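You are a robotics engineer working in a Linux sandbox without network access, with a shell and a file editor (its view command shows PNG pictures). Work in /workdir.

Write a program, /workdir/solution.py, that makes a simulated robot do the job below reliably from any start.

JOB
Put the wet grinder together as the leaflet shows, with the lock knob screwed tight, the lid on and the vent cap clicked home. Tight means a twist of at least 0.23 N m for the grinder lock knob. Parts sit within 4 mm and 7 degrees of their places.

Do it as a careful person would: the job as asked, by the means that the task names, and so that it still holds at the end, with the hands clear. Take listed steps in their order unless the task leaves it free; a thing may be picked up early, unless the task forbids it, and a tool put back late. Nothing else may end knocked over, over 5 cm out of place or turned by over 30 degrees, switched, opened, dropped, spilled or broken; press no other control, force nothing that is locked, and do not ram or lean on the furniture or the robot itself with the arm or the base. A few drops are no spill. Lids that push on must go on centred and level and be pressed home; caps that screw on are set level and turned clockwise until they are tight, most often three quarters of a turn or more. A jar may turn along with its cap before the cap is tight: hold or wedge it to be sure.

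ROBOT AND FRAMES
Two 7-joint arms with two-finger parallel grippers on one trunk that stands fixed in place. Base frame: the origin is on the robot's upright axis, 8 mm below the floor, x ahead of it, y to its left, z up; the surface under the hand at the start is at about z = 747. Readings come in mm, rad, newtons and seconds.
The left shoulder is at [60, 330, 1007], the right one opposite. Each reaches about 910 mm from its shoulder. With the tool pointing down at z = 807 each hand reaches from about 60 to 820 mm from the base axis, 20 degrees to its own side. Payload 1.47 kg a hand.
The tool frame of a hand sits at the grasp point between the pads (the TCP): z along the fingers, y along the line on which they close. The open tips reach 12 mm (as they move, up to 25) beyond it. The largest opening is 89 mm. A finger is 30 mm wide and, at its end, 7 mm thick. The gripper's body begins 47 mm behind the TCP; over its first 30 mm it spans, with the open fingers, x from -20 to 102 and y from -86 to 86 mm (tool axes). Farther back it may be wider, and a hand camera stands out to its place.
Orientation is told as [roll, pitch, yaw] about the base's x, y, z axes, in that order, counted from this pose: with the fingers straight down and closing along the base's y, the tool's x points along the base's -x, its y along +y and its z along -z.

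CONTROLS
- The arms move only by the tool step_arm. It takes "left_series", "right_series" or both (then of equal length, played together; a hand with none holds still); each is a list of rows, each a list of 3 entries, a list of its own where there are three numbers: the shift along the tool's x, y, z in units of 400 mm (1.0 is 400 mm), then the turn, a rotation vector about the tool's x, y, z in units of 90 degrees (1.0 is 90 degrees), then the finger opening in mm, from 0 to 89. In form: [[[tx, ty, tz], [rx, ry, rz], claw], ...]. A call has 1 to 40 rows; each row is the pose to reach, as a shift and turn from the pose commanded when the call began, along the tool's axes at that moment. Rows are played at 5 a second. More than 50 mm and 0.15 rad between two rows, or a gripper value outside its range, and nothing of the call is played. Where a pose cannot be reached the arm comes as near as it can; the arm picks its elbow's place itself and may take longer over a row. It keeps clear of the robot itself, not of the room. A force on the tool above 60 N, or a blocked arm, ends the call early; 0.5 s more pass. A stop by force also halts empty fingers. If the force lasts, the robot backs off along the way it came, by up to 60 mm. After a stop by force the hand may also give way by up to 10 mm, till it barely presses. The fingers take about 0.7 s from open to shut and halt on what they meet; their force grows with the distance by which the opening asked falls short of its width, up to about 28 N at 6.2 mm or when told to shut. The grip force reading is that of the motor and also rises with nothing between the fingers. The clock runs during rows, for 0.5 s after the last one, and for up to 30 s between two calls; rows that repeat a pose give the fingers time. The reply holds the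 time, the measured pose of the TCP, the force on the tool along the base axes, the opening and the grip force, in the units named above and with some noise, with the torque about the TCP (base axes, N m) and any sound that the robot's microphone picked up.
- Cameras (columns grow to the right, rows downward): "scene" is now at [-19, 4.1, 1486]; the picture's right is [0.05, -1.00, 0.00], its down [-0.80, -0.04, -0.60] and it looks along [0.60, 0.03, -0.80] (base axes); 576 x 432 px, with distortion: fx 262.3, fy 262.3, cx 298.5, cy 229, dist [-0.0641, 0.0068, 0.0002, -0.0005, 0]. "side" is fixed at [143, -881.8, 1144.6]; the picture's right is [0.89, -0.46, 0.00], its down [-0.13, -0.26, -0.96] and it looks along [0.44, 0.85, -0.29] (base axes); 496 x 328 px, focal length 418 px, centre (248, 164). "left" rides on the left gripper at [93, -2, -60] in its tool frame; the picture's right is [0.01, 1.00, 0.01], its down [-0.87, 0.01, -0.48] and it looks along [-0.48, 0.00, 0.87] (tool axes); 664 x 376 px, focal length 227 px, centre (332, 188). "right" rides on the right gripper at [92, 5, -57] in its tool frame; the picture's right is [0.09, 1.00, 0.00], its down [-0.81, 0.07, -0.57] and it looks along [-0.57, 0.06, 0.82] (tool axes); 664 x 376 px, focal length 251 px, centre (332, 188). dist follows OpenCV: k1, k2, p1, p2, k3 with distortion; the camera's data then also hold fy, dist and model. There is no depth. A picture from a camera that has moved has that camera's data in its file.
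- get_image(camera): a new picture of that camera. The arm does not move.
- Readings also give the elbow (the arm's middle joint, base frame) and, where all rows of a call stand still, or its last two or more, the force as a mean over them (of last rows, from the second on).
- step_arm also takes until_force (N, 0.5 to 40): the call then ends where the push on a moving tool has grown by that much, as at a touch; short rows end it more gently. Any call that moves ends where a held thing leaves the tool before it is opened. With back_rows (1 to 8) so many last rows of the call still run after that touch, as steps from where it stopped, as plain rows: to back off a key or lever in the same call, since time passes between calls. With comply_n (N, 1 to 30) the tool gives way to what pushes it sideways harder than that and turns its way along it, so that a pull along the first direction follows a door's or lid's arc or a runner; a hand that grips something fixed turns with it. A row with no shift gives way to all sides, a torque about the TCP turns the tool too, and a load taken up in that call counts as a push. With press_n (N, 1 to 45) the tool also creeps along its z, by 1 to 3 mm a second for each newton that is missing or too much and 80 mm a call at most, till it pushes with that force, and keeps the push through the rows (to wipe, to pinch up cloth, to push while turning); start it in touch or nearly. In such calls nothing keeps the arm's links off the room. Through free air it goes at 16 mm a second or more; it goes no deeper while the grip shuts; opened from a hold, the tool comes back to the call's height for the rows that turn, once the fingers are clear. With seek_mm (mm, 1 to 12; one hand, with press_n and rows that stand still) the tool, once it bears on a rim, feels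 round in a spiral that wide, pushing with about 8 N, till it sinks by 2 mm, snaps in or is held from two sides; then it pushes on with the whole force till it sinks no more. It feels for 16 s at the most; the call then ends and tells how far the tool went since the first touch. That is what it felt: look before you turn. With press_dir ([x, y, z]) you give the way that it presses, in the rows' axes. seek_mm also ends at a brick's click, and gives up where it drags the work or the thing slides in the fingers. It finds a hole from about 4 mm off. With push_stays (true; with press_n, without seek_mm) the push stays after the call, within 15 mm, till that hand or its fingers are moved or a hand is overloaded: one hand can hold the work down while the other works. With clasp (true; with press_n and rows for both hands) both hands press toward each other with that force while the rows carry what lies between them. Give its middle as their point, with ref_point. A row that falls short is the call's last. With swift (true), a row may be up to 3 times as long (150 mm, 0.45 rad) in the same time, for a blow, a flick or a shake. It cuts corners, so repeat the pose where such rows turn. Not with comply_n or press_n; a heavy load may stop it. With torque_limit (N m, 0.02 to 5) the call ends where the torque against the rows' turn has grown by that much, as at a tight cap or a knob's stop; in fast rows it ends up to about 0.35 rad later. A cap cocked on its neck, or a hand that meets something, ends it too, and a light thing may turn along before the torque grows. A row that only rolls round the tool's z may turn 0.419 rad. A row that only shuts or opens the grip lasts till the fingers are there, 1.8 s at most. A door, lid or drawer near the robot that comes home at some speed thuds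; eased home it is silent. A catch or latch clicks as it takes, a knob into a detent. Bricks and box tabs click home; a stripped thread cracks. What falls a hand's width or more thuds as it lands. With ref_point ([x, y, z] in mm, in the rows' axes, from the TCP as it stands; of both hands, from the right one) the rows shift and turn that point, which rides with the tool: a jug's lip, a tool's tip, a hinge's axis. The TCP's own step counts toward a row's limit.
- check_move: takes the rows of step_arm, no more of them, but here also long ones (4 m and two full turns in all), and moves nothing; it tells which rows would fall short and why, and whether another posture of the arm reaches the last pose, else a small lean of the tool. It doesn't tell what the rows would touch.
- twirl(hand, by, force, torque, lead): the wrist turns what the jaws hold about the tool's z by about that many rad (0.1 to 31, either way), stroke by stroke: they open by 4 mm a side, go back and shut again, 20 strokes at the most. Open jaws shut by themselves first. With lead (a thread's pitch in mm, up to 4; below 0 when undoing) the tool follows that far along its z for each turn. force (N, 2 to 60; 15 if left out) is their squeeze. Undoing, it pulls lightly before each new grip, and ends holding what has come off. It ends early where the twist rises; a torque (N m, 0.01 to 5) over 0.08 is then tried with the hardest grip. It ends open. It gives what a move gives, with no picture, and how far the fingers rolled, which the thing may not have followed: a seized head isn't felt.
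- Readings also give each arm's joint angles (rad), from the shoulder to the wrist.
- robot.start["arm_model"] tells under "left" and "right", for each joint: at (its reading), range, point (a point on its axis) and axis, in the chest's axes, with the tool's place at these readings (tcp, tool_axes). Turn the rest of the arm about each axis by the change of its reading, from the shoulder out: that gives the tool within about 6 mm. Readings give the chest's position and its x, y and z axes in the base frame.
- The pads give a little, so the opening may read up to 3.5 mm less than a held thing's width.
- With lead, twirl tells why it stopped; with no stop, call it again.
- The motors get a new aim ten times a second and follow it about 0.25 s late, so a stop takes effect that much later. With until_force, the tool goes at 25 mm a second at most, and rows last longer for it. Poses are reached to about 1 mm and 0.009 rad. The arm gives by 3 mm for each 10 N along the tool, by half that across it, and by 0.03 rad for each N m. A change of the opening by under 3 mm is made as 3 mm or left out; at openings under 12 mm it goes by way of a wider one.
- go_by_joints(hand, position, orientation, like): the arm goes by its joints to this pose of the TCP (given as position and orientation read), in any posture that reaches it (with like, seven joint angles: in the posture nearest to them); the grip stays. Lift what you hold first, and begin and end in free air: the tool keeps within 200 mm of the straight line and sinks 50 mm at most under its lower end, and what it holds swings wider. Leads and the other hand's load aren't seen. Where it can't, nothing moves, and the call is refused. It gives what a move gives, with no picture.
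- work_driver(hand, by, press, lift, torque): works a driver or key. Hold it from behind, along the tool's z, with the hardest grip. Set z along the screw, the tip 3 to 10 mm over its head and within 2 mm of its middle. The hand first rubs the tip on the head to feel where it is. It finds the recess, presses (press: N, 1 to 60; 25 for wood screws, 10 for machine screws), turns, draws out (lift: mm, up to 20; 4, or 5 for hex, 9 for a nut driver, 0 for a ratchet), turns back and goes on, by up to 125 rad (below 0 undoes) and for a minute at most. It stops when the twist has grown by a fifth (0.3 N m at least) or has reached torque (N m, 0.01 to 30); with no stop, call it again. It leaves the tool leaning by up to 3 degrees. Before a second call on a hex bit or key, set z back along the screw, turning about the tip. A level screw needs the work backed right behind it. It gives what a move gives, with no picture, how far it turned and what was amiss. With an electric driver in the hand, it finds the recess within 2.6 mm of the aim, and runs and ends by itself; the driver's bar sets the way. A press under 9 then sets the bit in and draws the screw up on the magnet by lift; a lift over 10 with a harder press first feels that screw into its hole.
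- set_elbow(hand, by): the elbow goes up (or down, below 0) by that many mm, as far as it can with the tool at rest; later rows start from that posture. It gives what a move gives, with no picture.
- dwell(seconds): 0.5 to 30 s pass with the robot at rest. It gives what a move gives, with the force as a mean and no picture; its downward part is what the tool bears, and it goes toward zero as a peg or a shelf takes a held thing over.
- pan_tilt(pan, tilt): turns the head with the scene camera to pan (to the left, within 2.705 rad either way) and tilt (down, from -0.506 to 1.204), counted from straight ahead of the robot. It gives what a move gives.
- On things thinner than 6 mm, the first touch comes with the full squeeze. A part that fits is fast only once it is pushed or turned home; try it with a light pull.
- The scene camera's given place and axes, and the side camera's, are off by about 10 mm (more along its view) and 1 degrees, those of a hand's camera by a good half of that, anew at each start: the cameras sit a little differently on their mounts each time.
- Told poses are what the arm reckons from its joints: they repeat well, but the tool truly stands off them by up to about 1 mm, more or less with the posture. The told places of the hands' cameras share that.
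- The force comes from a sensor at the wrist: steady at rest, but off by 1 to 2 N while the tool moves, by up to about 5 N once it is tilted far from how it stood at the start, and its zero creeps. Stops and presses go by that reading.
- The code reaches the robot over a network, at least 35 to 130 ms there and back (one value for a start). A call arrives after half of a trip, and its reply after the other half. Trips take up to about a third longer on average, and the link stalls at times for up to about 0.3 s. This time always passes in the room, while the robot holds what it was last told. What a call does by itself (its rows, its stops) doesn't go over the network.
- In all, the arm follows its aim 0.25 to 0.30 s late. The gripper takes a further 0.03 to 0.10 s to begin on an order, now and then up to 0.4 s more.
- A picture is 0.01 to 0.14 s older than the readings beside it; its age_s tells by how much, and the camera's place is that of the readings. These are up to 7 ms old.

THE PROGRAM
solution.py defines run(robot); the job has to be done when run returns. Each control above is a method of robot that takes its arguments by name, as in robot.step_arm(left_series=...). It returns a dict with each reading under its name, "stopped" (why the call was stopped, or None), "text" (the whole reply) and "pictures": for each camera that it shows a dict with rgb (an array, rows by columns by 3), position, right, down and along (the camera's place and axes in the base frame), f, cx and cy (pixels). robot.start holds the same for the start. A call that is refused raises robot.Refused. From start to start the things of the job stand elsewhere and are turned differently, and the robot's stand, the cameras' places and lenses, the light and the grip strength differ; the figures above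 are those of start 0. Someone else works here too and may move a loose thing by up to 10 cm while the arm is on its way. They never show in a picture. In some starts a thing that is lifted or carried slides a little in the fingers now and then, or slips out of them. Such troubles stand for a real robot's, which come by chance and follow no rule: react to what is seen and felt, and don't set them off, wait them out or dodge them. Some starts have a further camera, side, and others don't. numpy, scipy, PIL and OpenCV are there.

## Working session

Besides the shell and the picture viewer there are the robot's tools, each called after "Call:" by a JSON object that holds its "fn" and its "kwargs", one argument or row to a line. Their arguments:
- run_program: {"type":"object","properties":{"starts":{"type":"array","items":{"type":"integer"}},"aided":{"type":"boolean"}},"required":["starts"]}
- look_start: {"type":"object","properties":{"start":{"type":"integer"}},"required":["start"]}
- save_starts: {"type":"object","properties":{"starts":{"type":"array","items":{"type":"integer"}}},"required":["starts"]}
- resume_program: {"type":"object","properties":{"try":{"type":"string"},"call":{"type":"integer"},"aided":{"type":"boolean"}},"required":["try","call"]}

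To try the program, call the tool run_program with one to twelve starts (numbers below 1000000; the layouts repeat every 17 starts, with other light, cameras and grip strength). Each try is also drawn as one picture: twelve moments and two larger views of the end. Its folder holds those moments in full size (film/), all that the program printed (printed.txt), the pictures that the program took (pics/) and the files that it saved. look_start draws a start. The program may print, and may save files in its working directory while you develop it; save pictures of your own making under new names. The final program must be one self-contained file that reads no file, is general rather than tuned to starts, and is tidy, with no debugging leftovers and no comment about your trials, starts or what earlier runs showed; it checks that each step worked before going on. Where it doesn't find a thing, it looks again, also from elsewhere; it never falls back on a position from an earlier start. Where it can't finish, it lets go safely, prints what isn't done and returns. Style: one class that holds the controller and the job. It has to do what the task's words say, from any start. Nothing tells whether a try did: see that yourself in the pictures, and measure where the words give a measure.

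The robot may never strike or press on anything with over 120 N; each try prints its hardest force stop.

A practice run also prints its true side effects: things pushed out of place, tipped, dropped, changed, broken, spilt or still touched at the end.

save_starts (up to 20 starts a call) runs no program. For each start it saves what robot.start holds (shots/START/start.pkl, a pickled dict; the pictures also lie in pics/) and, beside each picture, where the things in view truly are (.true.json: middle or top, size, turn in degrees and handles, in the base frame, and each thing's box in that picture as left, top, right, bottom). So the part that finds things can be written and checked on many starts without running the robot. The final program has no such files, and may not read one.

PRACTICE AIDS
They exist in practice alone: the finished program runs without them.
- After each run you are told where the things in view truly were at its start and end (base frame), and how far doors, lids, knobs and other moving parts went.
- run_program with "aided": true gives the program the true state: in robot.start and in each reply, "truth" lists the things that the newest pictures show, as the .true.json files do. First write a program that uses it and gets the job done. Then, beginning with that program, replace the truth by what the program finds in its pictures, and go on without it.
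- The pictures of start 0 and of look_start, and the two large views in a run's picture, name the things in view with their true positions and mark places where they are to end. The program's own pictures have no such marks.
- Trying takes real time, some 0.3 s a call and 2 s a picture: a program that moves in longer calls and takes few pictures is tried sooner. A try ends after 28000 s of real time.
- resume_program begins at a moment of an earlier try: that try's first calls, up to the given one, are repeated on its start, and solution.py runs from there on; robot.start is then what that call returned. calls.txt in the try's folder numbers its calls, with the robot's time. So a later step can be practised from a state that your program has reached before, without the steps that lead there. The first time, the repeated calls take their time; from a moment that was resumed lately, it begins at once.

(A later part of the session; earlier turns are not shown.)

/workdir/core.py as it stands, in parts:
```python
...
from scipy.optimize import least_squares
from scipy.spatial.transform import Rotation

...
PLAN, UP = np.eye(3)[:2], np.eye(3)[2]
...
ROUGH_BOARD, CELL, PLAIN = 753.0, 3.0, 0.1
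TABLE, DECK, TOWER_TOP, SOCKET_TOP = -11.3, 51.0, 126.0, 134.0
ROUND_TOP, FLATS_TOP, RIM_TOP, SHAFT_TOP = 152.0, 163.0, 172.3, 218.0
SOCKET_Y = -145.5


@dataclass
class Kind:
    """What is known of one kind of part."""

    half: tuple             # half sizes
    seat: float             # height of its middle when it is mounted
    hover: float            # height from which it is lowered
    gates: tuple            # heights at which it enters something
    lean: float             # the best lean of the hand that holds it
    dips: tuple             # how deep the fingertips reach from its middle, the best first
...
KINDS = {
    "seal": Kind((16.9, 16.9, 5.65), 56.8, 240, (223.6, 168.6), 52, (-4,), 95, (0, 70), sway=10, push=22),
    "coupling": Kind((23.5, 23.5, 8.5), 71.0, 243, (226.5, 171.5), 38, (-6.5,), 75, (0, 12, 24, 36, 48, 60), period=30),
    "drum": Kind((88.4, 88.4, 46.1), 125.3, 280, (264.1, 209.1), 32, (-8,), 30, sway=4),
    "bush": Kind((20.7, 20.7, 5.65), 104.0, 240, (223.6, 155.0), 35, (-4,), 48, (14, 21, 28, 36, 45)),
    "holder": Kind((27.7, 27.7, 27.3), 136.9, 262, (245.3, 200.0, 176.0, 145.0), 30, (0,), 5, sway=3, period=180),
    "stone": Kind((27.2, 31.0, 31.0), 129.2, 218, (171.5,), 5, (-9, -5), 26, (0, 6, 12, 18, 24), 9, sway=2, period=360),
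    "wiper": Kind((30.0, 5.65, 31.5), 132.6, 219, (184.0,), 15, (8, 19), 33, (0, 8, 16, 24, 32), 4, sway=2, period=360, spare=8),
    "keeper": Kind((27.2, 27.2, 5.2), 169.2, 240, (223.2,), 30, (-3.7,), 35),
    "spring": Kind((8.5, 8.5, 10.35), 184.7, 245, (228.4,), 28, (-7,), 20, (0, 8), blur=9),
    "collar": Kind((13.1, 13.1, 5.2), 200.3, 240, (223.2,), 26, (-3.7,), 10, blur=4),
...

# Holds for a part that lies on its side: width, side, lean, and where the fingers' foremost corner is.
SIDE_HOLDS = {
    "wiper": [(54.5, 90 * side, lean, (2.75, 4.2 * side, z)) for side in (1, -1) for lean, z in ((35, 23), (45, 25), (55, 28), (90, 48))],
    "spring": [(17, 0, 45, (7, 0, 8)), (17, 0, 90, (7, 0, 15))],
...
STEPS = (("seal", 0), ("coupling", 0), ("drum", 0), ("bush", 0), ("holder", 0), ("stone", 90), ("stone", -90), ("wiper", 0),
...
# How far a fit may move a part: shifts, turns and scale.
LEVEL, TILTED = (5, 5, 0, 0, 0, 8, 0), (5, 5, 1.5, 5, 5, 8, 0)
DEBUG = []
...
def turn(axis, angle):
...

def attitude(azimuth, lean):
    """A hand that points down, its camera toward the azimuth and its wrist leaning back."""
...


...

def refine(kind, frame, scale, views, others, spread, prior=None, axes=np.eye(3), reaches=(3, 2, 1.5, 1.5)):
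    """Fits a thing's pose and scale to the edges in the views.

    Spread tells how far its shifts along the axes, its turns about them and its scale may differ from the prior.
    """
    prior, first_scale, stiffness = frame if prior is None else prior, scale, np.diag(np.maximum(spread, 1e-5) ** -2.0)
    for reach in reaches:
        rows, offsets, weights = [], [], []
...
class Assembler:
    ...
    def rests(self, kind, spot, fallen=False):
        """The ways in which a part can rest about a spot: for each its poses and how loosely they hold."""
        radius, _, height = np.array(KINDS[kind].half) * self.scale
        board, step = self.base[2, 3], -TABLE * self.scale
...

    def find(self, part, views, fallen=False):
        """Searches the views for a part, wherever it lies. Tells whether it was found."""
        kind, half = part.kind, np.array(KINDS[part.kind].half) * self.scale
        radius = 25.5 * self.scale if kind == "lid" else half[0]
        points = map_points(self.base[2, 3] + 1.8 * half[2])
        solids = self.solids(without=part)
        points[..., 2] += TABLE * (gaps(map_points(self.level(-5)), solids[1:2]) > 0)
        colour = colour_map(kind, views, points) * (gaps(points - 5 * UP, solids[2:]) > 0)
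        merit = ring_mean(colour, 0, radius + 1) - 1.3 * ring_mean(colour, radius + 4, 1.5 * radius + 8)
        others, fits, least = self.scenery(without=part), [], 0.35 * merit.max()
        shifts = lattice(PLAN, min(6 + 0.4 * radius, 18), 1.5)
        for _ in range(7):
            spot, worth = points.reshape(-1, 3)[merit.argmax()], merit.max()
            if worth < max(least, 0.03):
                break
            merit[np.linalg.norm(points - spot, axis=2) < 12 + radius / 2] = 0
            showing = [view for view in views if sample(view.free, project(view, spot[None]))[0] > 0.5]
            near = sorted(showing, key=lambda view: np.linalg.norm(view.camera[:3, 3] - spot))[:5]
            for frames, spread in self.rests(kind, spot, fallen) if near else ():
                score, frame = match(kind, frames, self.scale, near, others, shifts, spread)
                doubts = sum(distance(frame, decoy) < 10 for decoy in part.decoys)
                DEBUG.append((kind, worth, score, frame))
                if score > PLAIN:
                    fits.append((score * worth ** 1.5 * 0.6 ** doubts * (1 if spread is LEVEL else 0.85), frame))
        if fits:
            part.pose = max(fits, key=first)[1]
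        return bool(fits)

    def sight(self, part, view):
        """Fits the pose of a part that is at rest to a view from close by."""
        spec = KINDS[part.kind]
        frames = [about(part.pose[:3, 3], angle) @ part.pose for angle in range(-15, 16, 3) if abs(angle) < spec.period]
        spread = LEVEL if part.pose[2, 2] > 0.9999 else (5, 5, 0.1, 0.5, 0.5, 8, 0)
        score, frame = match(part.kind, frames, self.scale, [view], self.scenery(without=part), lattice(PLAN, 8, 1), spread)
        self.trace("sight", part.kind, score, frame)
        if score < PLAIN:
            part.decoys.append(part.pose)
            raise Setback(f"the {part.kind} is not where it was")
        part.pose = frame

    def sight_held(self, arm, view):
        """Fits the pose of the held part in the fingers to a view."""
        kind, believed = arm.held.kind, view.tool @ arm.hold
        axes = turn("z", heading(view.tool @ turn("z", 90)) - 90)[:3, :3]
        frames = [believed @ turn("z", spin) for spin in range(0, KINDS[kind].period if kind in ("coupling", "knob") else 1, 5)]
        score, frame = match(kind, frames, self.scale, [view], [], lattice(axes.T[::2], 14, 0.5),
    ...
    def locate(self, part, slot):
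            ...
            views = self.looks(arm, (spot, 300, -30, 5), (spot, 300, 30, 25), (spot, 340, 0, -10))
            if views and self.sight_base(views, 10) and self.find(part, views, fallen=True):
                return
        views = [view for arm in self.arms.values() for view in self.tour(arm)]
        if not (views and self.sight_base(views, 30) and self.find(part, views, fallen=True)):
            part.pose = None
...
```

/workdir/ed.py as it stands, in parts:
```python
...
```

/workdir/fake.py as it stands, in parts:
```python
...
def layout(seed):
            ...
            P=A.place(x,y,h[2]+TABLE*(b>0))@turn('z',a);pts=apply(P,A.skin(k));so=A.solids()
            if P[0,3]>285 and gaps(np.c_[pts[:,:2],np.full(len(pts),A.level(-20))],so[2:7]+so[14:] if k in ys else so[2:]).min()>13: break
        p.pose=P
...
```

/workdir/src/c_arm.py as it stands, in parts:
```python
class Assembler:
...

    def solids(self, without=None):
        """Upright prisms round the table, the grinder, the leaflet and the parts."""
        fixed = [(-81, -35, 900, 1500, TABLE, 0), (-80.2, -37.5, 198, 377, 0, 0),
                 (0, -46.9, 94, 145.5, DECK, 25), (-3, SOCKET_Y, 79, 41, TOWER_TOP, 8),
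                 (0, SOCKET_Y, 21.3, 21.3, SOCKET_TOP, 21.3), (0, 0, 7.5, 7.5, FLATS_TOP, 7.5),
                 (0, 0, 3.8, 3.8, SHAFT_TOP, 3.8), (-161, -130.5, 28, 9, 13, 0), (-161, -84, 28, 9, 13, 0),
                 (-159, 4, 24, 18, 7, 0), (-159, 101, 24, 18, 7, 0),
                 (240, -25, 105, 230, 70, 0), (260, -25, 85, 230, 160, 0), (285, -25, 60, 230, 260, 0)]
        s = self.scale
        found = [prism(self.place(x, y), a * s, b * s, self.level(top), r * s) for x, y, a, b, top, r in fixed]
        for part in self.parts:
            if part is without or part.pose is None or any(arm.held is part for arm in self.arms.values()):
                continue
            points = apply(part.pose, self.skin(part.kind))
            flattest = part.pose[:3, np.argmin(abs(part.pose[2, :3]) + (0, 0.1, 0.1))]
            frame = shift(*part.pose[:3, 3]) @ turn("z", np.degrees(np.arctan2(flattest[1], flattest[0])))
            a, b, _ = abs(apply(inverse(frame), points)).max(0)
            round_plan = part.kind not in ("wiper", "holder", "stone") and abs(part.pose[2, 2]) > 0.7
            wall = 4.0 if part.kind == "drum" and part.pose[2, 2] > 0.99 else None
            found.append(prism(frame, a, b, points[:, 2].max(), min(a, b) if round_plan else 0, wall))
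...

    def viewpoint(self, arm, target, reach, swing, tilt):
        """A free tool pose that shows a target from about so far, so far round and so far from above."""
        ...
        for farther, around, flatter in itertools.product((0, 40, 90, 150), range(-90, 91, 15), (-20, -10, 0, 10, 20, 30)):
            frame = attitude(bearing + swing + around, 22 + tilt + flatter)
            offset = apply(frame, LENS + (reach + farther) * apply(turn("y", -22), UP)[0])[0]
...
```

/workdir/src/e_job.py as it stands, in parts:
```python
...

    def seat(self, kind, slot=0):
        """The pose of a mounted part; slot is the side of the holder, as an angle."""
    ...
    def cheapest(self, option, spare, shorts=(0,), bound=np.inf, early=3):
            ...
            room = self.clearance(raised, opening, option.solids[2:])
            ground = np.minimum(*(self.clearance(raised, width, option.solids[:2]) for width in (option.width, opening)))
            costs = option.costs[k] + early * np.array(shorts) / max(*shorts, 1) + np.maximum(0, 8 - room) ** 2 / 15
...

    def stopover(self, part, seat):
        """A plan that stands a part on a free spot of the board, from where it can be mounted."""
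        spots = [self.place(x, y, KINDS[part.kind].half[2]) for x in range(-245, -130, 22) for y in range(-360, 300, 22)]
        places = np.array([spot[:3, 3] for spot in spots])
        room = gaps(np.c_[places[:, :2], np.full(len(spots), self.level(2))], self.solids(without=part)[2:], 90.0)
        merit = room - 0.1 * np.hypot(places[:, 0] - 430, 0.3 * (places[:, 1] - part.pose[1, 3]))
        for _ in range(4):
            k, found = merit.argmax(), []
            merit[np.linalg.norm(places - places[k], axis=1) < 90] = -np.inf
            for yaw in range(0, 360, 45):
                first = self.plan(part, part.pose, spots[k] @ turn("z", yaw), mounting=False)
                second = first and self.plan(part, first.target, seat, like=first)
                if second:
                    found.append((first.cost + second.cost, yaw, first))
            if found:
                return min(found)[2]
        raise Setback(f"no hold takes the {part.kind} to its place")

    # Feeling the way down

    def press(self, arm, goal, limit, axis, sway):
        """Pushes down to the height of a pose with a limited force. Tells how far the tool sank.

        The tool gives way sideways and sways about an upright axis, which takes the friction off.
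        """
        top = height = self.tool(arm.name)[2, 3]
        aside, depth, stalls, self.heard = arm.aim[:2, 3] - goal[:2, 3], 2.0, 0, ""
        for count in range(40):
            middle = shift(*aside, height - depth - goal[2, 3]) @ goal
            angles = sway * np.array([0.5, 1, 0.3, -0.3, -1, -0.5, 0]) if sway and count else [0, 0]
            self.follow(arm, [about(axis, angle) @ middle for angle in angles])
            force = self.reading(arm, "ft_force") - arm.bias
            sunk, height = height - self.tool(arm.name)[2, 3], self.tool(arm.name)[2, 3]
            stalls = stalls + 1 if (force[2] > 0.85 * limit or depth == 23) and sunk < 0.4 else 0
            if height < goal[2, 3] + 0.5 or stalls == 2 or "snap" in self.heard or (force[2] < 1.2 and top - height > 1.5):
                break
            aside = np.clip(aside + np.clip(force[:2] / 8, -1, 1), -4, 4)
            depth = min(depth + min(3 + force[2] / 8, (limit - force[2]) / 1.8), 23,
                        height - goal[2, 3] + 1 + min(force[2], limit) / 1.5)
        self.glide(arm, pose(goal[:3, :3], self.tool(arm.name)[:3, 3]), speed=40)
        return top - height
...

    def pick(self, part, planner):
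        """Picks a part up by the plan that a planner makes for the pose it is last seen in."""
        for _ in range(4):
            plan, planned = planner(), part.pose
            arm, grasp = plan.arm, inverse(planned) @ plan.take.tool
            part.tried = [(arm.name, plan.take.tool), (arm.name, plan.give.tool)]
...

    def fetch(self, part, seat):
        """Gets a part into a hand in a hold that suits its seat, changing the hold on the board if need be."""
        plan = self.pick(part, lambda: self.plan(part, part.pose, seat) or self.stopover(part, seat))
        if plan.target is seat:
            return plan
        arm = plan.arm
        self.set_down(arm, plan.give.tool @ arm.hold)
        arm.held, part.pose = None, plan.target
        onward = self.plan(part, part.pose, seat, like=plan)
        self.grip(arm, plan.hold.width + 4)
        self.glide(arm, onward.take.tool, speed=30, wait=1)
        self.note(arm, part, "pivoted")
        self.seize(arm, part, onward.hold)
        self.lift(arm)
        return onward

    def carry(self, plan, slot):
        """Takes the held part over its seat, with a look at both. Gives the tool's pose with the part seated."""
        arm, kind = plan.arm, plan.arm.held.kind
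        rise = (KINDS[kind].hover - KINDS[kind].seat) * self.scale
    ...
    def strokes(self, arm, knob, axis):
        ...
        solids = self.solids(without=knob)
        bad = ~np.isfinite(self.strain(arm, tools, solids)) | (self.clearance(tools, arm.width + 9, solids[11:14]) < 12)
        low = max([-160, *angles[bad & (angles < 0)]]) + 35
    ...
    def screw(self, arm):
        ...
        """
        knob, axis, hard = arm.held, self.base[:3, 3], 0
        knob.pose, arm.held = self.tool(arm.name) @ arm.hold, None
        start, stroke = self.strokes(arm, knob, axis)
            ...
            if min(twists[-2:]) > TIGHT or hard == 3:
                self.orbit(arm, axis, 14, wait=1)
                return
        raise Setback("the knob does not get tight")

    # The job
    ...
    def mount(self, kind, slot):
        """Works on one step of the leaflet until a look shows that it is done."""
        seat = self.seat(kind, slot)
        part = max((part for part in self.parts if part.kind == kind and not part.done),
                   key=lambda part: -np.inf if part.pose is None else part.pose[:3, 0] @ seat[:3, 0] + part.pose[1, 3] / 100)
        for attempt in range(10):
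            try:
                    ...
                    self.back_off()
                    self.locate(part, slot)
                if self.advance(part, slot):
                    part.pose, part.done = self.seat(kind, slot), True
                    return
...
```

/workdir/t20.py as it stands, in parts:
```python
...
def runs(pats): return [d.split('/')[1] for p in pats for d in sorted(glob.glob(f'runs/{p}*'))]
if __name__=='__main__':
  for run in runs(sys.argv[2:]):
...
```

```bash
cd /workdir && cat > e3.py <<'E'
from ed import *
sub('a','from scipy.spatial.transform','from scipy.sparse.csgraph import dijkstra\nfrom scipy.spatial.transform')
sub('a','28, (-7,), 20, (0, 8)','28, (-7, 2), 20, (0, 8)')
method('c','route','''    def waypoints(self, arm, goal):
        """The tool's pose, its goal, and poses that a way between them might pass."""
        stops = [arm.aim, goal, arm.rest]
        for end in (arm.aim, goal):
            rises = [self.level(height) - end[2, 3] for height in (110, 170, 230, 290, 350)]
            stops += [shift(z=rise) @ end for rise in rises if rise > 10]
            inward = unit((arm.points[0] - end[:3, 3]) * (1, 1, 0))
            for way, angle, rise in ((50, 0, 30), (120, 0, 80), (70, 60, 10), (70, -60, 10)):
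                stops.append(shift(*apply(turn("z", angle), way * inward + rise * UP)[0]) @ end)
        for y, height in itertools.product((40, 240), (290, 370)):
            stops.append(shift(450, arm.side * y, self.level(height)) @ attitude(-arm.side * 15, 30))
        return np.array(stops)

    def route(self, arm, goal, margin):
        """The shortest way through free air to a pose, as tool poses with their joint angles; empty if there is none."""
        solids, load, stops = self.solids(), self.load(arm), self.waypoints(arm, goal)
        joints, usable = postures(arm, stops)
        joints[0] = self.reading(arm, "joint angles")
        room = self.clearance(stops, arm.claw, solids, load)
        usable[2:] &= room[2:] > margin
        least = min(0, self.link_clearance(arm, joints[:2], solids).min() - 2)

        @lru_cache(maxsize=None)
        def free(a, b):
            count = 8 + int(distance(stops[a], stops[b]) / 12 + 6 * abs(joints[a] - joints[b]).max())
            path = np.linspace(joints[a], joints[b], count)
            tools = forward(arm, path)[0]
            tools[:, :3, 3] += np.linspace((stops[a] - tools[0])[:3, 3], (stops[b] - tools[-1])[:3, 3], count)
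            astray = (tools - np.linspace(stops[a], stops[b], count))[:, :3, 3]
            wanted = np.min([room[k] - 2 + 0.15 * np.linalg.norm((tools - stops[k])[:, :3, 3], axis=1) for k in (a, b)], 0)
            return (np.linalg.norm(astray, axis=1).max() < 150 and astray[:, 2].min() > -35
                    and self.link_clearance(arm, path, solids).min() > least
                    and (plumb(stops[a], stops[b])
                         or (self.clearance(tools, arm.claw, solids, load) >= np.minimum(wanted, margin)).all()))

        lengths = 0.6 + abs(joints - joints[:, None]).max(2) + np.linalg.norm((stops - stops[:, None])[..., :3, 3], axis=2) / 200
        lengths[:, ~usable] = np.inf
        while True:
            way, before = [1], dijkstra(lengths, indices=0, return_predecessors=True)[1]
            while before[way[0]] >= 0:
                way.insert(0, before[way[0]])
            blocked = next((leg for leg in itertools.pairwise(way) if not free(*leg)), None)
            if not blocked:
                return [(stops[k], joints[k]) for k in way[1:]]
            lengths[blocked] = np.inf
''')
method('e','stopover','''    def stopover(self, part, seat):
        """A plan that puts a part on a free spot of the board, from where it can be mounted.

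        A wiper topples easily, so the same fingers stay round it: the plan then holds the onward plan.
        """
        half, axis = np.array(KINDS[part.kind].half) * self.scale, abs(part.pose[2, :3]).argmax()
        stances = [shift(z=half[2])]
        if axis != 2:
            square = Rotation.align_vectors(UP * np.sign(part.pose[2, axis]), part.pose[:3, axis])[0].as_matrix()
            stances.insert(0, pose(square @ part.pose[:3, :3], half[axis] * UP))
        spots = np.array([self.place(x, y) for x in range(-245, -130, 22) for y in range(-360, 300, 22)])
        places = spots[:, :3, 3] + 2 * UP
        merit = gaps(places, self.solids(without=part)[2:], 90.0)
        merit -= 0.1 * np.hypot(places[:, 0] - 430, 0.3 * (places[:, 1] - part.pose[1, 3]))
        for _ in range(5):
            k, found = merit.argmax(), []
            merit[np.linalg.norm(places - places[k], axis=1) < 90] = -np.inf
            for yaw, stance in itertools.product(range(0, 360, 45), stances):
                tippy = part.kind == "wiper" and stance[2, 2] == 1
                plan = self.plan(part, part.pose, spots[k] @ turn("z", yaw) @ stance, mounting=False)
                onward = plan and self.plan(part, plan.target, seat, like=plan if tippy else None)
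                if onward:
                    plan.onward = onward if tippy else None
                    found.append((plan.cost + onward.cost, plan))
            if found:
                return min(found, key=first)[1]
        raise Setback(f"no hold takes the {part.kind} to its place")

    def choose(self, kind, slot):
        """The part for a step. Of two alike: one that is at the seat, else one that has toppled, else the handier."""
        seat, parts = self.seat(kind, slot), self.loose(kind)
        parts = [part for part in parts if part.pose is not None] or parts[:1]

        def cost(part):
            plan = self.plan(part, part.pose, seat)
            return plan.cost - 50 * (kind == "wiper" and tilt(part.pose) > 15) if plan else 100 - part.pose[1, 3] / 100

        if len(parts) > 1:
            return next((part for part in parts if aside(part.pose, seat) < 20), None) or min(parts, key=cost)
        return parts[0]
''')
sub('e','''    def seat(self, kind, slot=0):''','''    def loose(self, kind):
        return [part for part in self.parts if part.kind == kind and not part.done]

    def seat(self, kind, slot=0):''')
sub('a','''def attitude(azimuth, lean):''','''def tilt(frame):
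    return angle_between(frame[:3, 2], UP)


def attitude(azimuth, lean):''')
method('e','fetch','''    def fetch(self, part, seat):
        """Gets a part into a hand in a hold that suits its seat, changing the hold on the board if need be."""
        for _ in range(3):
            plan = self.pick(part, seat)
            if plan.target is seat:
                return plan
            arm = plan.arm
            self.set_down(arm, plan.give.tool @ arm.hold)
            arm.held, part.pose = None, plan.target
            if plan.onward:
                self.grip(arm, plan.hold.width + 4)
                self.glide(arm, plan.onward.take.tool, speed=30, wait=1)
                self.note(arm, part, "pivoted")
                self.seize(arm, part, plan.onward.hold)
                self.lift(arm)
                return plan.onward
            self.release(arm)
        raise Setback(f"no hold suits the {part.kind}")
''')
sub('e','''    def pick(self, part, planner):
        """Picks a part up by the plan that a planner makes for the pose it is last seen in."""
        for _ in range(4):
            plan, planned = planner(), part.pose
''','''    def pick(self, part, seat):
        """Picks a part up for its seat, as it is last seen from close by. Gives the plan."""
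        for _ in range(4):
            plan, planned = self.plan(part, part.pose, seat) or self.stopover(part, seat), part.pose
''')
sub('e','''        seat = self.seat(kind, slot)
        part = max((part for part in self.parts if part.kind == kind and not part.done),
                   key=lambda part: -np.inf if part.pose is None else part.pose[:3, 0] @ seat[:3, 0] + part.pose[1, 3] / 100)
''','''        part = self.choose(kind, slot)
''')
sub('e','''                    self.locate(part, slot)
''','''                    self.locate(part, slot)
                    part = self.choose(kind, slot)
''')
sub('e','''        knob, axis, hard = arm.held, self.base[:3, 3], 0
''','''        knob, axis, entry, hard = arm.held, self.base[:3, 3], arm.aim, 0
''')
sub('e','''                self.orbit(arm, axis, 14, wait=1)
''','''                self.orbit(arm, axis, 14, wait=1)
                self.grip(arm, arm.width + 9)
                self.orbit(arm, axis, heading(entry @ inverse(arm.aim)))
''')
# vision
method('d','rests','''    def rests(self, kind, spot, fallen):
        """The ways in which a part can rest about a spot: for each its poses and how loosely they hold."""
        radius, width, height = np.array(KINDS[kind].half) * self.scale
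        board, step = self.base[2, 3], -TABLE * self.scale
        local = apply(inverse(self.base), spot)[0, :2] - BOARD[:2, 3] * self.scale
        beyond = abs(local) - BOARD_HALF * self.scale
        outward = self.base[:3, beyond.argmax()] * np.sign(local[beyond.argmax()])
        spins = [turn("z", angle) for angle in range(0, KINDS[kind].period, 10)]
        grounds = [board] * bool(beyond.max() < 12) + [board - step] * bool(beyond.max() > min(radius, height) - 12)
        found = [([shift(*spot[:2], ground + height) @ spin for spin in spins], LEVEL) for ground in grounds]
        if -10 < beyond.max() < radius + 12:
            frames = []
            for span in np.linspace(max(radius, 1.4 * step), max(2 * radius, 1.5 * step), 7):
                slope = np.arcsin(step / span)
                out = (span - radius) * np.cos(slope) + height * np.sin(slope) - beyond.max()
                middle = (*(spot + out * outward)[:2], board - step + radius * np.sin(slope) + height * np.cos(slope))
                astride = pose(Rotation.from_rotvec(np.cross(UP, outward) * slope).as_matrix(), middle)
                frames += [astride @ spin for spin in spins if abs(out) < 12]
            found += [(frames, TILTED)] * bool(frames)
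        for ground, (axis, angle) in itertools.product(grounds, TOPPLED.get(kind, [("x", 90)]) if fallen else ()):
            middle = height * np.cos(np.radians(angle)) + (width if axis == "x" else radius) * abs(np.sin(np.radians(angle)))
            frames = [shift(*spot[:2], ground + middle) @ turn("z", yaw) @ turn(axis, angle) for yaw in range(0, 360, 10)]
            found.append((frames, TILTED))
        return found

    def spots(self, part, views, fallen):
        """The likeliest places of a part by its colour and size, each with its worth."""
        half = np.array(KINDS[part.kind].half) * self.scale
        radius = 25.5 * self.scale if part.kind == "lid" else half[0]
        solids, merit, found = self.solids(without=part), 0, []
        for height in {half[2], half.min() if fallen else half[2]}:
            points = map_points(self.base[2, 3] + 1.8 * height)
            points[..., 2] += TABLE * (gaps(map_points(self.level(-5)), solids[1:2]) > 0)
            colour = colour_map(part.kind, views, points) * (gaps(points - 5 * UP, solids[2:]) > 0)
            contrast = ring_mean(colour, 0, radius + 1) - 1.3 * ring_mean(colour, radius + 4, 1.5 * radius + 8)
            merit = np.maximum(merit, contrast)
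        least = max(0.35 * merit.max(), 0.03)
        while merit.max() >= least and len(found) < 7:
            found.append((points.reshape(-1, 3)[merit.argmax()], merit.max()))
            merit[np.linalg.norm(points - found[-1][0], axis=2) < 12 + radius / 2] = 0
        return found
''')
method('d','find','''    def find(self, part, views, fallen=False):
        """Searches the views for a part, wherever it lies. Tells whether it was found."""
        others, fits = self.scenery(without=part), []
        shifts = lattice(PLAN, min(6 + 0.4 * KINDS[part.kind].half[0] * self.scale, 18), 1.5)
        for spot, worth in self.spots(part, views, fallen):
            showing = [view for view in views if sample(view.free, project(view, spot[None]))[0] > 0.5]
            near = sorted(showing, key=lambda view: np.linalg.norm(view.camera[:3, 3] - spot))[:5]
            for frames, spread in self.rests(part.kind, spot, fallen) if near else ():
                score, frame = match(part.kind, frames, self.scale, near, others, shifts, spread)
                doubts = sum(distance(frame, decoy) < 10 for decoy in part.decoys)
                odds = 1 if spread is LEVEL else np.interp(tilt(frame), (3, 8), (0.8, 0.96))
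                DEBUG.append((part.kind, worth, score, frame))
                if score > PLAIN:
                    fits.append((score * odds * 0.6 ** doubts, worth, frame))
        if fits:
            place = max(fits, key=lambda fit: fit[0] * fit[1] ** 1.5)[2]
            part.pose = max((fit for fit in fits if distance(fit[2], place) <= KINDS[part.kind].half[0] * fallen), key=first)[2]
        return bool(fits)

    def find_again(self, part, views, leeway):
        """Searches the views for a part that has moved or toppled, and for its twin if that was close to it."""
        if not (views and self.sight_base(views, leeway)):
            return False
        twins = [twin for twin in self.loose(part.kind) if twin is not part and twin.pose is not None
                 and part.pose is not None and aside(twin.pose, part.pose) < 80]
        for twin in twins:
            twin.pose = None
        return [self.find(each, views, fallen=True) for each in (part, *twins)][0]
''')
sub('d','if views and self.sight_base(views, 10) and self.find(part, views, fallen=True):','if self.find_again(part, views, 10):')
sub('d','if not (views and self.sight_base(views, 30) and self.find(part, views, fallen=True)):','if not self.find_again(part, views, 30):')
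method('d','sight','''    def sight(self, part, view):
        """Fits the pose of a part that is at rest to a view from close by."""
        spins = [angle for angle in range(-15, 16, 3) if abs(angle) < KINDS[part.kind].period]
        leans, spread = [0], LEVEL if tilt(part.pose) < 0.8 else (5, 5, 0.1, 0.5, 0.5, 8, 0)
        if part.kind == "wiper":
            leans, spread = [-8, -4, 0, 4, 8], (5, 5, 0.02, 1, 0.02, 8, 0)
        frames = [about(part.pose[:3, 3], spin) @ part.pose @ turn("x", lean) for spin in spins for lean in leans]
        score, frame = match(part.kind, frames, self.scale, [view], self.scenery(without=part), lattice(PLAN, 8, 1),
                             spread, axes=turn("z", heading(part.pose))[:3, :3])
        self.trace("sight", part.kind, score, frame)
        if score < PLAIN:
            part.decoys.append(part.pose)
            raise Setback(f"the {part.kind} is not where it was")
        if part.kind == "wiper" and tilt(frame) > tilt(part.pose) + 4 and not part.misses:
            raise Setback("a wiper has begun to lean")
        part.pose = frame
''')
sub('a','''# Holds for a part that lies''','''# How parts can topple, as turns about their own axes.
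TOPPLED = {"holder": [("x", 90), ("y", 90)], "stone": [("y", -90)],
           "wiper": [("x", side * angle) for side in (1, -1) for angle in (10, 28, 46, 72, 90)]}

# Holds for a part that lies''')
for f,a,b in (('c','reach, swing, tilt):','reach, swing, slant):'),('c','22 + tilt + flatter','22 + slant + flatter')): sub(f,a,b)
method('d','tour','''    def tour(self, arm):
        """Views of the grinder and of the hand's side of the table."""
        k = arm.side
        wishes = ((-60, -40, 50, 400, -60 * k, 15), (-60, -40, 50, 400, 45 * k, 25), (-200, 60 * k - 35, 0, 330, 20 * k, 10),
                  (-170, 310 * k - 35, 0, 340, 0, 15), (-20, 330 * k - 35, 30, 340, -20 * k, 20))
        return self.looks(arm, *[(self.place(*wish[:3])[:3, 3], *wish[3:]) for wish in wishes])
''')
E
python e3.py && python build.py dev && cat > t27.py <<'E'
# offline re-find on saved shots: t27.py run kind shot,shot,...  |  t27.py survey runs...
from t20 import *
import time
def show(A,c,p):
    t=true(c,p.kind,p.pose) if p.pose is not None else None
    return f"{p.kind} err {(p.pose[:3,3]-t['centre']).round(1)} tilt {tilt(p.pose):.0f}/{t['tilt']} yaw {heading(p.pose):.0f}/{t['yaw']}" if t else p.kind+' none'
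def survey(run):
    S=[c for c in itertools.islice(shots(run),16)]
    if 'belief' not in S[0] or S[-1]['tag']=='survey' or S[0]['tag']!='survey': return run+' skip'
    b=next(c for c in S if c['tag']!='survey')['belief'];S=[dict(c,belief=b) for c in S if c['tag']=='survey'];V=[setup(c)[2] for c in S];A=setup(S[0])[0]
    for p in A.parts: p.pose=None
    c=dict(truth=[t for c in S for t in c['truth']]);o=[]
    for p in A.parts:
        A.find(p,V);t=true(c,p.kind,p.pose)
        if np.linalg.norm(p.pose[:3,3]-t['centre'])>3 or (p.kind!='stone' and abs(tilt(p.pose)-t['tilt'])>2.5): o.append(show(A,c,p))
    return run+' '+'; '.join(o)
if __name__=='__main__':
  if sys.argv[1]=='survey':
    from multiprocessing import Pool
    for r in Pool(2).imap(survey,[r for r in runs(sys.argv[2:]) if glob.glob(f'runs/{r}/shots.pkl')]): print(r,flush=True)
  else:
    ids=eval(sys.argv[3]);S=[c for c in shots(sys.argv[1]) if c['i'] in ids];A=setup(S[0])[0];V=[setup(c)[2] for c in S];t=time.time()
    A.find_again(A.loose(sys.argv[2])[0],V[:3],10);print(time.time()-t)
    for d in sorted(DEBUG,key=lambda d:-d[2])[:6]: print(round(d[1],2),round(d[2],2),d[3][:3,3].round(),round(tilt(d[3])))
    for p in A.loose(sys.argv[2]): print(show(A,S[0],p))
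    for c,v in zip(S[3:],V[3:]):
        for p in A.loose(sys.argv[2]): p.misses=[1];A.sight(p,v);p.misses=[];print(c['i'],round(A.last[0],2),show(A,c,p))
    open('tmp.pkl','wb').write(pickle.dumps((A.base,A.scale,A.parts,A.arms)))
E
export OMP_NUM_THREADS=1; python t27.py 025_start7 coupling 18,19,20,21,22 > o1.txt & python t27.py 025_start7 wiper 46,47,48,49,50,51; wait; cat o1.txt
```

```text
31.760166883468628
0.66 0.34 [ 433. -179.  787.] 8
0.66 0.34 [ 434. -175.  789.] 0
0.52 0.33 [ 430. -197.  791.] 42
0.66 0.32 [ 429. -203.  786.] 32
0.52 0.31 [ 429. -203.  785.] 32
0.21 0.29 [ 428. -206.  784.] 26
wiper err [ 1.1  4.3 -0.4] tilt 0/7 yaw -11/169.0
wiper err [1.8 5.6 6.2] tilt 42/30 yaw -12/169.0
49 0.39 wiper err [-2.3  5.3 -0.4] tilt 2/7 yaw -11/169.0
49 0.27 wiper err [3.1 5.6 6.2] tilt 38/30 yaw -11/169.0
50 0.37 wiper err [-0.4 -0.  -0.4] tilt 7/7 yaw -11/169.0
50 0.3 wiper err [-0.7  1.8  6.2] tilt 31/30 yaw -11/169.0
51 0.34 wiper err [-0.9 -0.4 -0.4] tilt 7/7 yaw -11/169.0
51 0.4 wiper err [-2.   0.8  6.2] tilt 28/30 yaw -10/169.0
1.7995073795318604
0.77 0.38 [480. 282. 757.] 14
0.77 0.32 [480. 284. 752.] 0
0.29 0.12 [448. -42. 764.] 0
0.77 0.12 [480. 282. 765.] 86
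0.29 0.11 [432. -47. 779.] 95
0.37 0.0 [845.  63. 752.] 0
coupling err [ 0.9 -0.7 -1.7] tilt 14/16 yaw 8/-65.0
21 0.36 coupling err [ 0.3 -0.9 -1.6] tilt 13/16 yaw 8/-65.0
22 0.35 coupling err [ 0.3 -0.8 -1.6] tilt 13/16 yaw 8/-65.0
```

```bash
cd /workdir && cat > e4.py <<'E'
from ed import *
sub('b','prior=None, axes=np.eye(3), reaches','axes=None, reaches')
sub('b','''    Spread tells how far its shifts along the axes, its turns about them and its scale may differ from the prior.
    """
    prior, first_scale, stiffness = frame if prior is None else prior, scale, np.diag(np.maximum(spread, 1e-5) ** -2.0)
''','''    Spread tells how far it may shift along the axes, turn about them and grow. The axes default to its own heading.
    """
    prior, first_scale, stiffness = frame, scale, np.diag(np.maximum(spread, 1e-5) ** -2.0)
    axes = turn("z", heading(frame))[:3, :3] if axes is None else axes
''')
sub('a','LEVEL, TILTED = (5, 5, 0, 0, 0, 8, 0), (5, 5, 1.5, 5, 5, 8, 0)','LEVEL, LEANING, TILTED = (5, 5, 0, 0, 0, 8, 0), (5, 5, 0, 1, 0, 8, 0), (5, 5, 1.5, 5, 5, 8, 0)')
sub('a','(10, 28, 46, 72, 90)','(7, 18, 28, 38, 50, 72, 90)')
sub('d','''            middle = height * np.cos(np.radians(angle)) + (width if axis == "x" else radius) * abs(np.sin(np.radians(angle)))
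            frames = [shift(*spot[:2], ground + middle) @ turn("z", yaw) @ turn(axis, angle) for yaw in range(0, 360, 10)]
            found.append((frames, TILTED))
''','''            lowest = min(apply(placement, solid.corners @ PLAN + z * UP)[:, 2].min()
                         for solid, placement in placed(kind, turn(axis, angle), self.scale) for z in (solid.low, solid.high))
            frames = [shift(*spot[:2], ground - lowest) @ turn("z", yaw) @ turn(axis, angle) for yaw in range(0, 360, 10)]
            found.append((frames, TILTED if abs(angle) > 60 else LEANING))
''')
sub('d','radius, width, height = np','radius, _, height = np')
sub('d','[-8, -4, 0, 4, 8], (5, 5, 0.02, 1, 0.02, 8, 0)','[-8, -4, 0, 4, 8], LEANING')
sub('d','''lattice(PLAN, 8, 1),
                             spread, axes=turn("z", heading(part.pose))[:3, :3])''','lattice(PLAN, 8, 1), spread)')
sub('d','np.interp(tilt(frame), (3, 8), (0.8, 0.96))','np.interp(tilt(frame), (3, 6), (0.8, 0.98))')
E
python e4.py && python build.py dev; export OMP_NUM_THREADS=1; python t27.py 025_start7 wiper 52,53,54,55,56,57 > o1.txt & python t27.py 025_start7 wiper 46,47,48,49,50,51; wait; cat o1.txt
```

```text
46.145339250564575
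0.66 0.35 [ 434. -177.  789.] 4
0.66 0.34 [ 434. -175.  789.] 0
0.66 0.33 [ 429. -204.  786.] 30
0.52 0.33 [ 429. -204.  786.] 30
0.52 0.31 [ 433. -179.  789.] 7
0.21 0.3 [ 428. -205.  786.] 29
wiper err [ 1.1  4.3 -0.4] tilt 0/7 yaw -11/169.0
wiper err [ 0.7 -0.9  0.8] tilt 30/30 yaw -11/169.0
49 0.38 wiper err [-0.6 -0.3 -0.4] tilt 7/7 yaw -11/169.0
49 0.37 wiper err [ 0.5 -0.3  0.8] tilt 30/30 yaw -11/169.0
50 0.38 wiper err [-0.3 -0.2 -0.4] tilt 7/7 yaw -11/169.0
50 0.38 wiper err [ 0.5 -0.5  0.8] tilt 30/30 yaw -12/169.0
51 0.34 wiper err [-0.9 -0.4 -0.4] tilt 7/7 yaw -11/169.0
51 0.42 wiper err [ 0.1 -0.7  0.8] tilt 30/30 yaw -12/169.0
46.63164043426514
0.66 0.35 [ 434. -177.  789.] 4
0.66 0.34 [ 434. -175.  789.] 0
0.66 0.33 [ 429. -204.  786.] 30
0.52 0.33 [ 429. -204.  786.] 30
0.21 0.32 [ 428. -205.  786.] 29
0.52 0.31 [ 434. -179.  789.] 7
wiper err [ 1.3  4.3 -0.4] tilt 0/7 yaw -11/169.0
wiper err [ 0.7 -1.   0.8] tilt 30/30 yaw -11/169.0
55 0.38 wiper err [-0.5 -0.6 -0.4] tilt 8/7 yaw -11/169.0
55 0.37 wiper err [ 0.4 -0.4  0.8] tilt 30/30 yaw -12/169.0
56 0.38 wiper err [-0.2 -0.3 -0.4] tilt 7/7 yaw -11/169.0
56 0.38 wiper err [ 0.4 -0.6  0.8] tilt 30/30 yaw -12/169.0
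57 0.34 wiper err [-1.1 -0.2 -0.4] tilt 7/7 yaw -11/169.0
57 0.42 wiper err [ 0.1 -0.5  0.8] tilt 30/30 yaw -12/169.0
```

```bash
cd /workdir && cat > t28.py <<'E'
# fake runs with one toppled part: t28.py kind seed0 seed1
from fake import *
kind=sys.argv[1]
def go(n):
    t=time.time()
    if n<0: A=Fake(open('tmp.pkl','rb').read())
    else:
        A=Fake(layout(n));g=np.random.default_rng(n)
        for k,slot in STEPS[:[k for k,_ in STEPS].index(kind)]:
            p=A.loose(k)[0];p.pose=A.seat(k,slot);p.done=True
        p=A.loose(kind)[0];so=A.solids(without=p);T=TOPPLED.get(kind,[('x',90)]);T=[t for t in T if abs(t[1])==90]
        for _ in range(999):
            P=shift(*p.pose[:2,3]+g.normal(0,35,2),A.level(KINDS[kind].half[kind=='wiper']))@turn('z',g.uniform(0,360))@turn(*T[g.integers(len(T))])
            pts=apply(P,A.skin(kind));pts[:,2]=A.level(-3)
            if gaps(pts,so[2:]).min()>3 and gaps(pts,so[1:2]).max()<0: break
        p.pose=P
    o=io.StringIO();r='ok'
    with contextlib.redirect_stdout(o):
      try:
        for k,slot in STEPS:
            if k==kind: A.mount(k,slot)
      except Setback as e: r='FAIL'
    return n,A.base[:2,3].round(),(inverse(A.base)@P)[:2,3].round() if n>=0 else '',r,A.out[:2],A.info,round(time.time()-t)
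from multiprocessing import Pool
for r in Pool(2).imap(go,range(int(sys.argv[2]),int(sys.argv[3]))): print(*r,flush=True)
E
export OMP_NUM_THREADS=1; timeout 400 python t28.py wiper -1 13 | cut -c1-220; pkill -f t28.py
```

```text
-1 [ 608. -127.]  FAIL ['wiper: SET no hold takes the wiper to its place', 'wiper: SET the wiper is not to be seen'] ['wipR10'] 23
0 [ 625. -124.] [-246. -113.] FAIL ['wiper: SET no hold takes the wiper to its place', 'wiper: SET no hold takes the wiper to its place'] ['wipR10'] 71
1 [751. -95.] [-218.  -37.] FAIL ['wiper: SET no hold takes the wiper to its place', 'wiper: SET no hold takes the wiper to its place'] [] 64
2 [630.  89.] [-212.  -38.] FAIL ['wiper: SET no hold takes the wiper to its place', 'wiper: SET no hold takes the wiper to its place'] ['wipL10'] 38
3 [619.  85.] [-204.  -46.] FAIL ['wiper: SET no hold takes the wiper to its place', 'wiper: SET no hold takes the wiper to its place'] ['wipL10'] 63
4 [670. 133.] [-250. -103.] FAIL ['wiper: SET no hold takes the wiper to its place', 'wiper: SET no hold takes the wiper to its place'] ['wipL15'] 63
5 [724.   7.] [-237.  -22.] FAIL ['wiper: SET no hold takes the wiper to its place', 'wiper: SET no hold takes the wiper to its place'] ['wipL25+16'] 63
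6 [639. -34.] [-233.  -44.] FAIL ['wiper: SET no hold takes the wiper to its place', 'wiper: SET no hold takes the wiper to its place'] [] 63
7 [741.  78.] [-238.  -77.] FAIL ['wiper: SET no hold takes the wiper to its place', 'wiper: SET no hold takes the wiper to its place'] [] 37
8 [758. -47.] [-232.  -67.] FAIL ['wiper: SET no hold takes the wiper to its place', 'wiper: SET no hold takes the wiper to its place'] [] 61
9 [628.  31.] [-214. -192.] FAIL ['wiper: SET no hold takes the wiper to its place', 'wiper: SET no hold takes the wiper to its place'] ['wipL10'] 63
10 [613.  93.] [-237.  -71.] FAIL ['wiper: SET no hold takes the wiper to its place', 'wiper: SET no hold takes the wiper to its place'] ['wipL15'] 56
11 [667.  30.] [-223.  -69.] FAIL ['wiper: SET no hold takes the wiper to its place', 'wiper: SET no hold takes the wiper to its place'] ['wipL10'] 58
```

```bash
cd /workdir && pkill -f t28.py; cat > t25.py <<'E'
from fake import *
A=Fake(open('tmp.pkl','rb').read())
part=A.loose('wiper')[1];so=A.solids(without=part);print(tilt(part.pose))
for h in grasps('wiper',A.scale):
    if h.cost==12:
        T=part.pose@h.tool
        print(h.side,desc(h.tool)[-24:],'take',desc(T)[-24:],A.clearance(T,h.width+8,so[2:]).round(),A.clearance(T,h.width,so[:2]).round(),[A.strain(a,T,so).round(1) for a in A.arms.values()])
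        for slot in(0,180):
            T=A.seat('wiper',slot)@h.tool;Ts=[shift(z=z)@T for z in(24,32,36,40)]
            P=apply(Ts[1],hand_points(round(h.width+6)));g=gaps(P,so[2:]);
            print('     ',slot,A.clearance(Ts,h.width+6,so[2:]).round(),[A.strain(a,T,so).round(1) for a in A.arms.values()],(apply(inverse(A.base),P[g.argmin()])/A.scale).round(),hand_points(round(h.width+6))[g.argmin()].round())
E
OMP_NUM_THREADS=1 python t25.py | head -13
```

```text
29.69177241172946
90 .1] az 90 lean 35 roll 0 take 4.5] az 78 lean 5 roll 0 [-4.] [30.] [array([2.4]), array([0.1])]
      0 [-1. -0.  3.  6.] [array([0.9]), array([inf])] [[ 84.  15. 171.]] [-15. -38.  20.]
      180 [-1.  0.  3.  5.] [array([inf]), array([0.3])] [[-83. -16. 171.]] [-15. -38.  20.]
90 .8] az 90 lean 45 roll 0 take .1] az 78 lean 15 roll 0 [-4.] [30.] [array([2.6]), array([0.2])]
      0 [-3.  0.  1.  5.] [array([0.7]), array([inf])] [[ 83.  12. 169.]] [-15. -38.  20.]
      180 [-3.  1.  2.  5.] [array([inf]), array([0.4])] [[-83. -16. 172.]] [-15. -38.  15.]
90 .4] az 90 lean 55 roll 0 take .1] az 78 lean 25 roll 0 [-4.] [30.] [array([inf]), array([0.3])]
      0 [-4.  0.  1.  5.] [array([0.7]), array([inf])] [[ 83.  12. 171.]] [-15. -38.  15.]
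      180 [-4.  1.  2.  5.] [array([inf]), array([0.5])] [[-83. -13. 171.]] [-15. -38.  15.]
90 .5] az 90 lean 90 roll 0 take .1] az 78 lean 60 roll 0 [-4.] [30.] [array([inf]), array([0.7])]
      0 [-1.  2.  6.  6.] [array([1.]), array([inf])] [[ 16.  86. 173.]] [-25.  36. -75.]
      180 [-1.  2.  5.  5.] [array([inf]), array([inf])] [[ -8. -87. 173.]] [-25.  44. -75.]
```

```bash
cd /workdir && cat > e5.py <<'E'
from ed import *
sub('a','(2.75, 4.2 * side, z)) for side in (1, -1) for lean, z in ((35, 23), (45, 25), (55, 28), (90, 48))','(2.75, 3 * side, z)) for side in (1, -1) for lean, z in ((32, 25), (45, 27), (55, 29), (90, 48))')
sub('a','(8, 19), 33, (0, 8, 16, 24, 32), 4,','(8, 19), 38, (0, 8, 16, 24, 31, 36), 4.5,')
method('c','solids','''    def solids(self, without=None):
        """Upright prisms round the table and the board, then the leaflet, the grinder, the cradles and the parts."""
        size = self.scale
        found = [prism(self.place(x, y), a * size, b * size, self.level(top), corner * size) for x, y, a, b, top, corner in FIXTURES]
        for part in self.parts:
            if part is without or part.pose is None or any(arm.held is part for arm in self.arms.values()):
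                continue
            flattest = part.pose[:3, np.argmin(abs(part.pose[2, :3]) + (0, 0.1, 0.1))]
            axes = turn("z", np.degrees(np.arctan2(flattest[1], flattest[0])))
            round_plan = part.kind not in ("wiper", "holder", "stone") and abs(part.pose[2, 2]) > 0.7
            wall = 4.0 if part.kind == "drum" and part.pose[2, 2] > 0.99 else None
            skin = self.skin(part.kind)
            for piece in np.array_split(skin[skin[:, 2].argsort()], 4 if part.kind == "wiper" and tilt(part.pose) > 3 else 1):
                points = apply(axes.T @ part.pose, piece)
                low, high = points.min(0), points.max(0)
                a, b, _ = (high - low) / 2
                found.append(prism(axes @ shift(*(low + high) / 2), a, b, high[2], min(a, b) if round_plan else 0, wall))
        return found
''')
sub('a','''SOCKET_Y = -145.5
''','''SOCKET_Y = -145.5

# What stands fast in the grinder's frame, as prisms: middle, half sizes, top and corner radius.
FIXTURES = (
    (-81, -35, 900, 1500, TABLE, 0), (-80.2, -37.5, 198, 377, 0, 0),
    (240, -25, 105, 230, 70, 0), (260, -25, 85, 230, 160, 0), (285, -25, 60, 230, 260, 0),
    (0, -46.9, 94, 145.5, DECK, 25), (-3, SOCKET_Y, 79, 41, TOWER_TOP, 8), (0, SOCKET_Y, 21.3, 21.3, SOCKET_TOP, 21.3),
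    (0, 0, 7.5, 7.5, FLATS_TOP, 7.5), (0, 0, 3.8, 3.8, SHAFT_TOP, 3.8),
    (-161, -130.5, 28, 9, 13, 0), (-161, -84, 28, 9, 13, 0), (-159, 4, 24, 18, 7, 0), (-159, 101, 24, 18, 7, 0),
)
GROUND, BOARD_ONLY, LEAFLET, THINGS = slice(0, 2), slice(1, 2), slice(2, 5), slice(2, None)
''')
sub('e','solids[11:14]','solids[LEAFLET]')
sub('e','[2:]','[THINGS]',0);sub('e','solids[:2]','solids[GROUND]',0)
sub('d','solids[2:]','solids[THINGS]',0);sub('d','[1:2]','[BOARD_ONLY]',0)
sub('fake.py','so[2:7]+so[14:]','so[5:10]+so[14:]')
E
python e5.py && python build.py dev; grep -n "THINGS\|BOARD_ONLY" src/[de]*.py | cut -c1-120; export OMP_NUM_THREADS=1; timeout 400 python t28.py wiper -1 13 | cut -c1-220; pkill -f t28.py
```

```text
src/d_sight.py:108:            points[..., 2] += TABLE * (gaps(map_points(self.level(-5)), solids[BOARD_ONLY]) > 0)
src/d_sight.py:109:            colour = colour_map(part.kind, views, points) * (gaps(points - 5 * UP, solids[THINGS]) > 
src/d_sight.py:185:            if part.pose is not None and gaps(np.r_[part.pose[:2, 3], 0], self.solids()[BOARD_ONLY]) 
src/e_job.py:39:            room = self.clearance(raised, opening, option.solids[THINGS])
src/e_job.py:83:        merit = gaps(places, self.solids(without=part)[THINGS], 90.0)
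-1 [ 608. -127.]  FAIL ['wiper: SET no hold takes the wiper to its place', 'wiper: SET the wiper is not to be seen'] ['wipR10'] 23
0 [ 625. -124.] [-246. -113.] ok [] ['wipR55+36', 'wipR32+36'] 2
1 [751. -95.] [-218.  -37.] FAIL ['wiper: SET no hold takes the wiper to its place', 'wiper: SET no hold takes the wiper to its place'] [] 64
2 [630.  89.] [-212.  -38.] FAIL ['wiper: SET no hold takes the wiper to its place', 'wiper: SET no hold takes the wiper to its place'] ['wipL10'] 39
3 [619.  85.] [-204.  -46.] ok [] ['wipL55+36', 'wipL10'] 2
4 [670. 133.] [-250. -103.] ok [] ['wipL55+36', 'wipL5'] 2
5 [724.   7.] [-237.  -22.] ok [] ['wipR45+36', 'wipL10'] 2
6 [639. -34.] [-233.  -44.] ok [] ['wipR55+36', 'wipR10'] 2
7 [741.  78.] [-238.  -77.] FAIL ['wiper: SET no hold takes the wiper to its place', 'wiper: SET no hold takes the wiper to its place'] [] 38
8 [758. -47.] [-232.  -67.] FAIL ['wiper: SET no hold takes the wiper to its place', 'wiper: SET no hold takes the wiper to its place'] [] 62
9 [628.  31.] [-214. -192.] ok [] ['wipR55+36', 'wipR15'] 2
10 [613.  93.] [-237.  -71.] ok [] ['wipL15', 'PIVOT', 'wipL55+36'] 6
11 [667.  30.] [-223.  -69.] ok [] ['wipL10', 'wipR45+36'] 2
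12 [750. -83.] [-214.  -53.] ok [] ['wipR25', 'wipL55+36'] 2
```

```bash
cd /workdir && cat > t25.py <<'E'
from fake import *
A=Fake(open('tmp.pkl','rb').read())
part=A.loose('wiper')[1];so=A.solids(without=part);print(tilt(part.pose))
for p in A.loose('wiper'): print((inverse(A.base)@p.pose)[:3,3]/A.scale,tilt(p.pose))
for h in grasps('wiper',A.scale):
    if h.cost==12 and h.side==90:
        T=part.pose@h.tool;H=hand_points(round(h.width+8));P=apply(T,H)
        for k,s in enumerate(so):
            g=gaps(P,[s])
            if g.min()<4: print(desc(T)[-24:],k,g.min().round(1),(apply(inverse(A.base),P[g.argmin()])/A.scale).round(),H[g.argmin()].round())
E
OMP_NUM_THREADS=1 python t25.py | head -20
```

```text
29.69177241172946
[-154.11  -81.57   31.5 ] 6.532277286961199
[-153.18 -104.91   28.92] 29.69177241172946
7.9] az 78 lean 2 roll 0 6 -2.5 [[ -78. -117.  124.]] [-10.  76. -58.]
7.9] az 78 lean 2 roll 0 17 2.6 [[-181.  -90.   51.]] [ 15. -32.  20.]
.6] az 78 lean 15 roll 0 6 -4.3 [[ -78. -123.  120.]] [  0.  76. -58.]
.6] az 78 lean 15 roll 0 17 2.0 [[-181.  -89.   52.]] [ 15. -32.  20.]
.7] az 78 lean 25 roll 0 6 -4.3 [[ -78. -125.  119.]] [ 10.  76. -58.]
.7] az 78 lean 25 roll 0 17 1.6 [[-181.  -89.   54.]] [ 15. -32.  20.]
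.7] az 78 lean 25 roll 0 18 3.7 [[-181.  -89.   54.]] [ 15. -32.  20.]
.7] az 78 lean 60 roll 0 6 -4.2 [[ -78. -147.  102.]] [ 10.  76. -58.]
.7] az 78 lean 60 roll 0 17 2.0 [[-181.  -89.   53.]] [ -5. -32.  20.]
.7] az 78 lean 60 roll 0 18 -0.5 [[-181.  -84.   62.]] [  5. -32.  20.]
```

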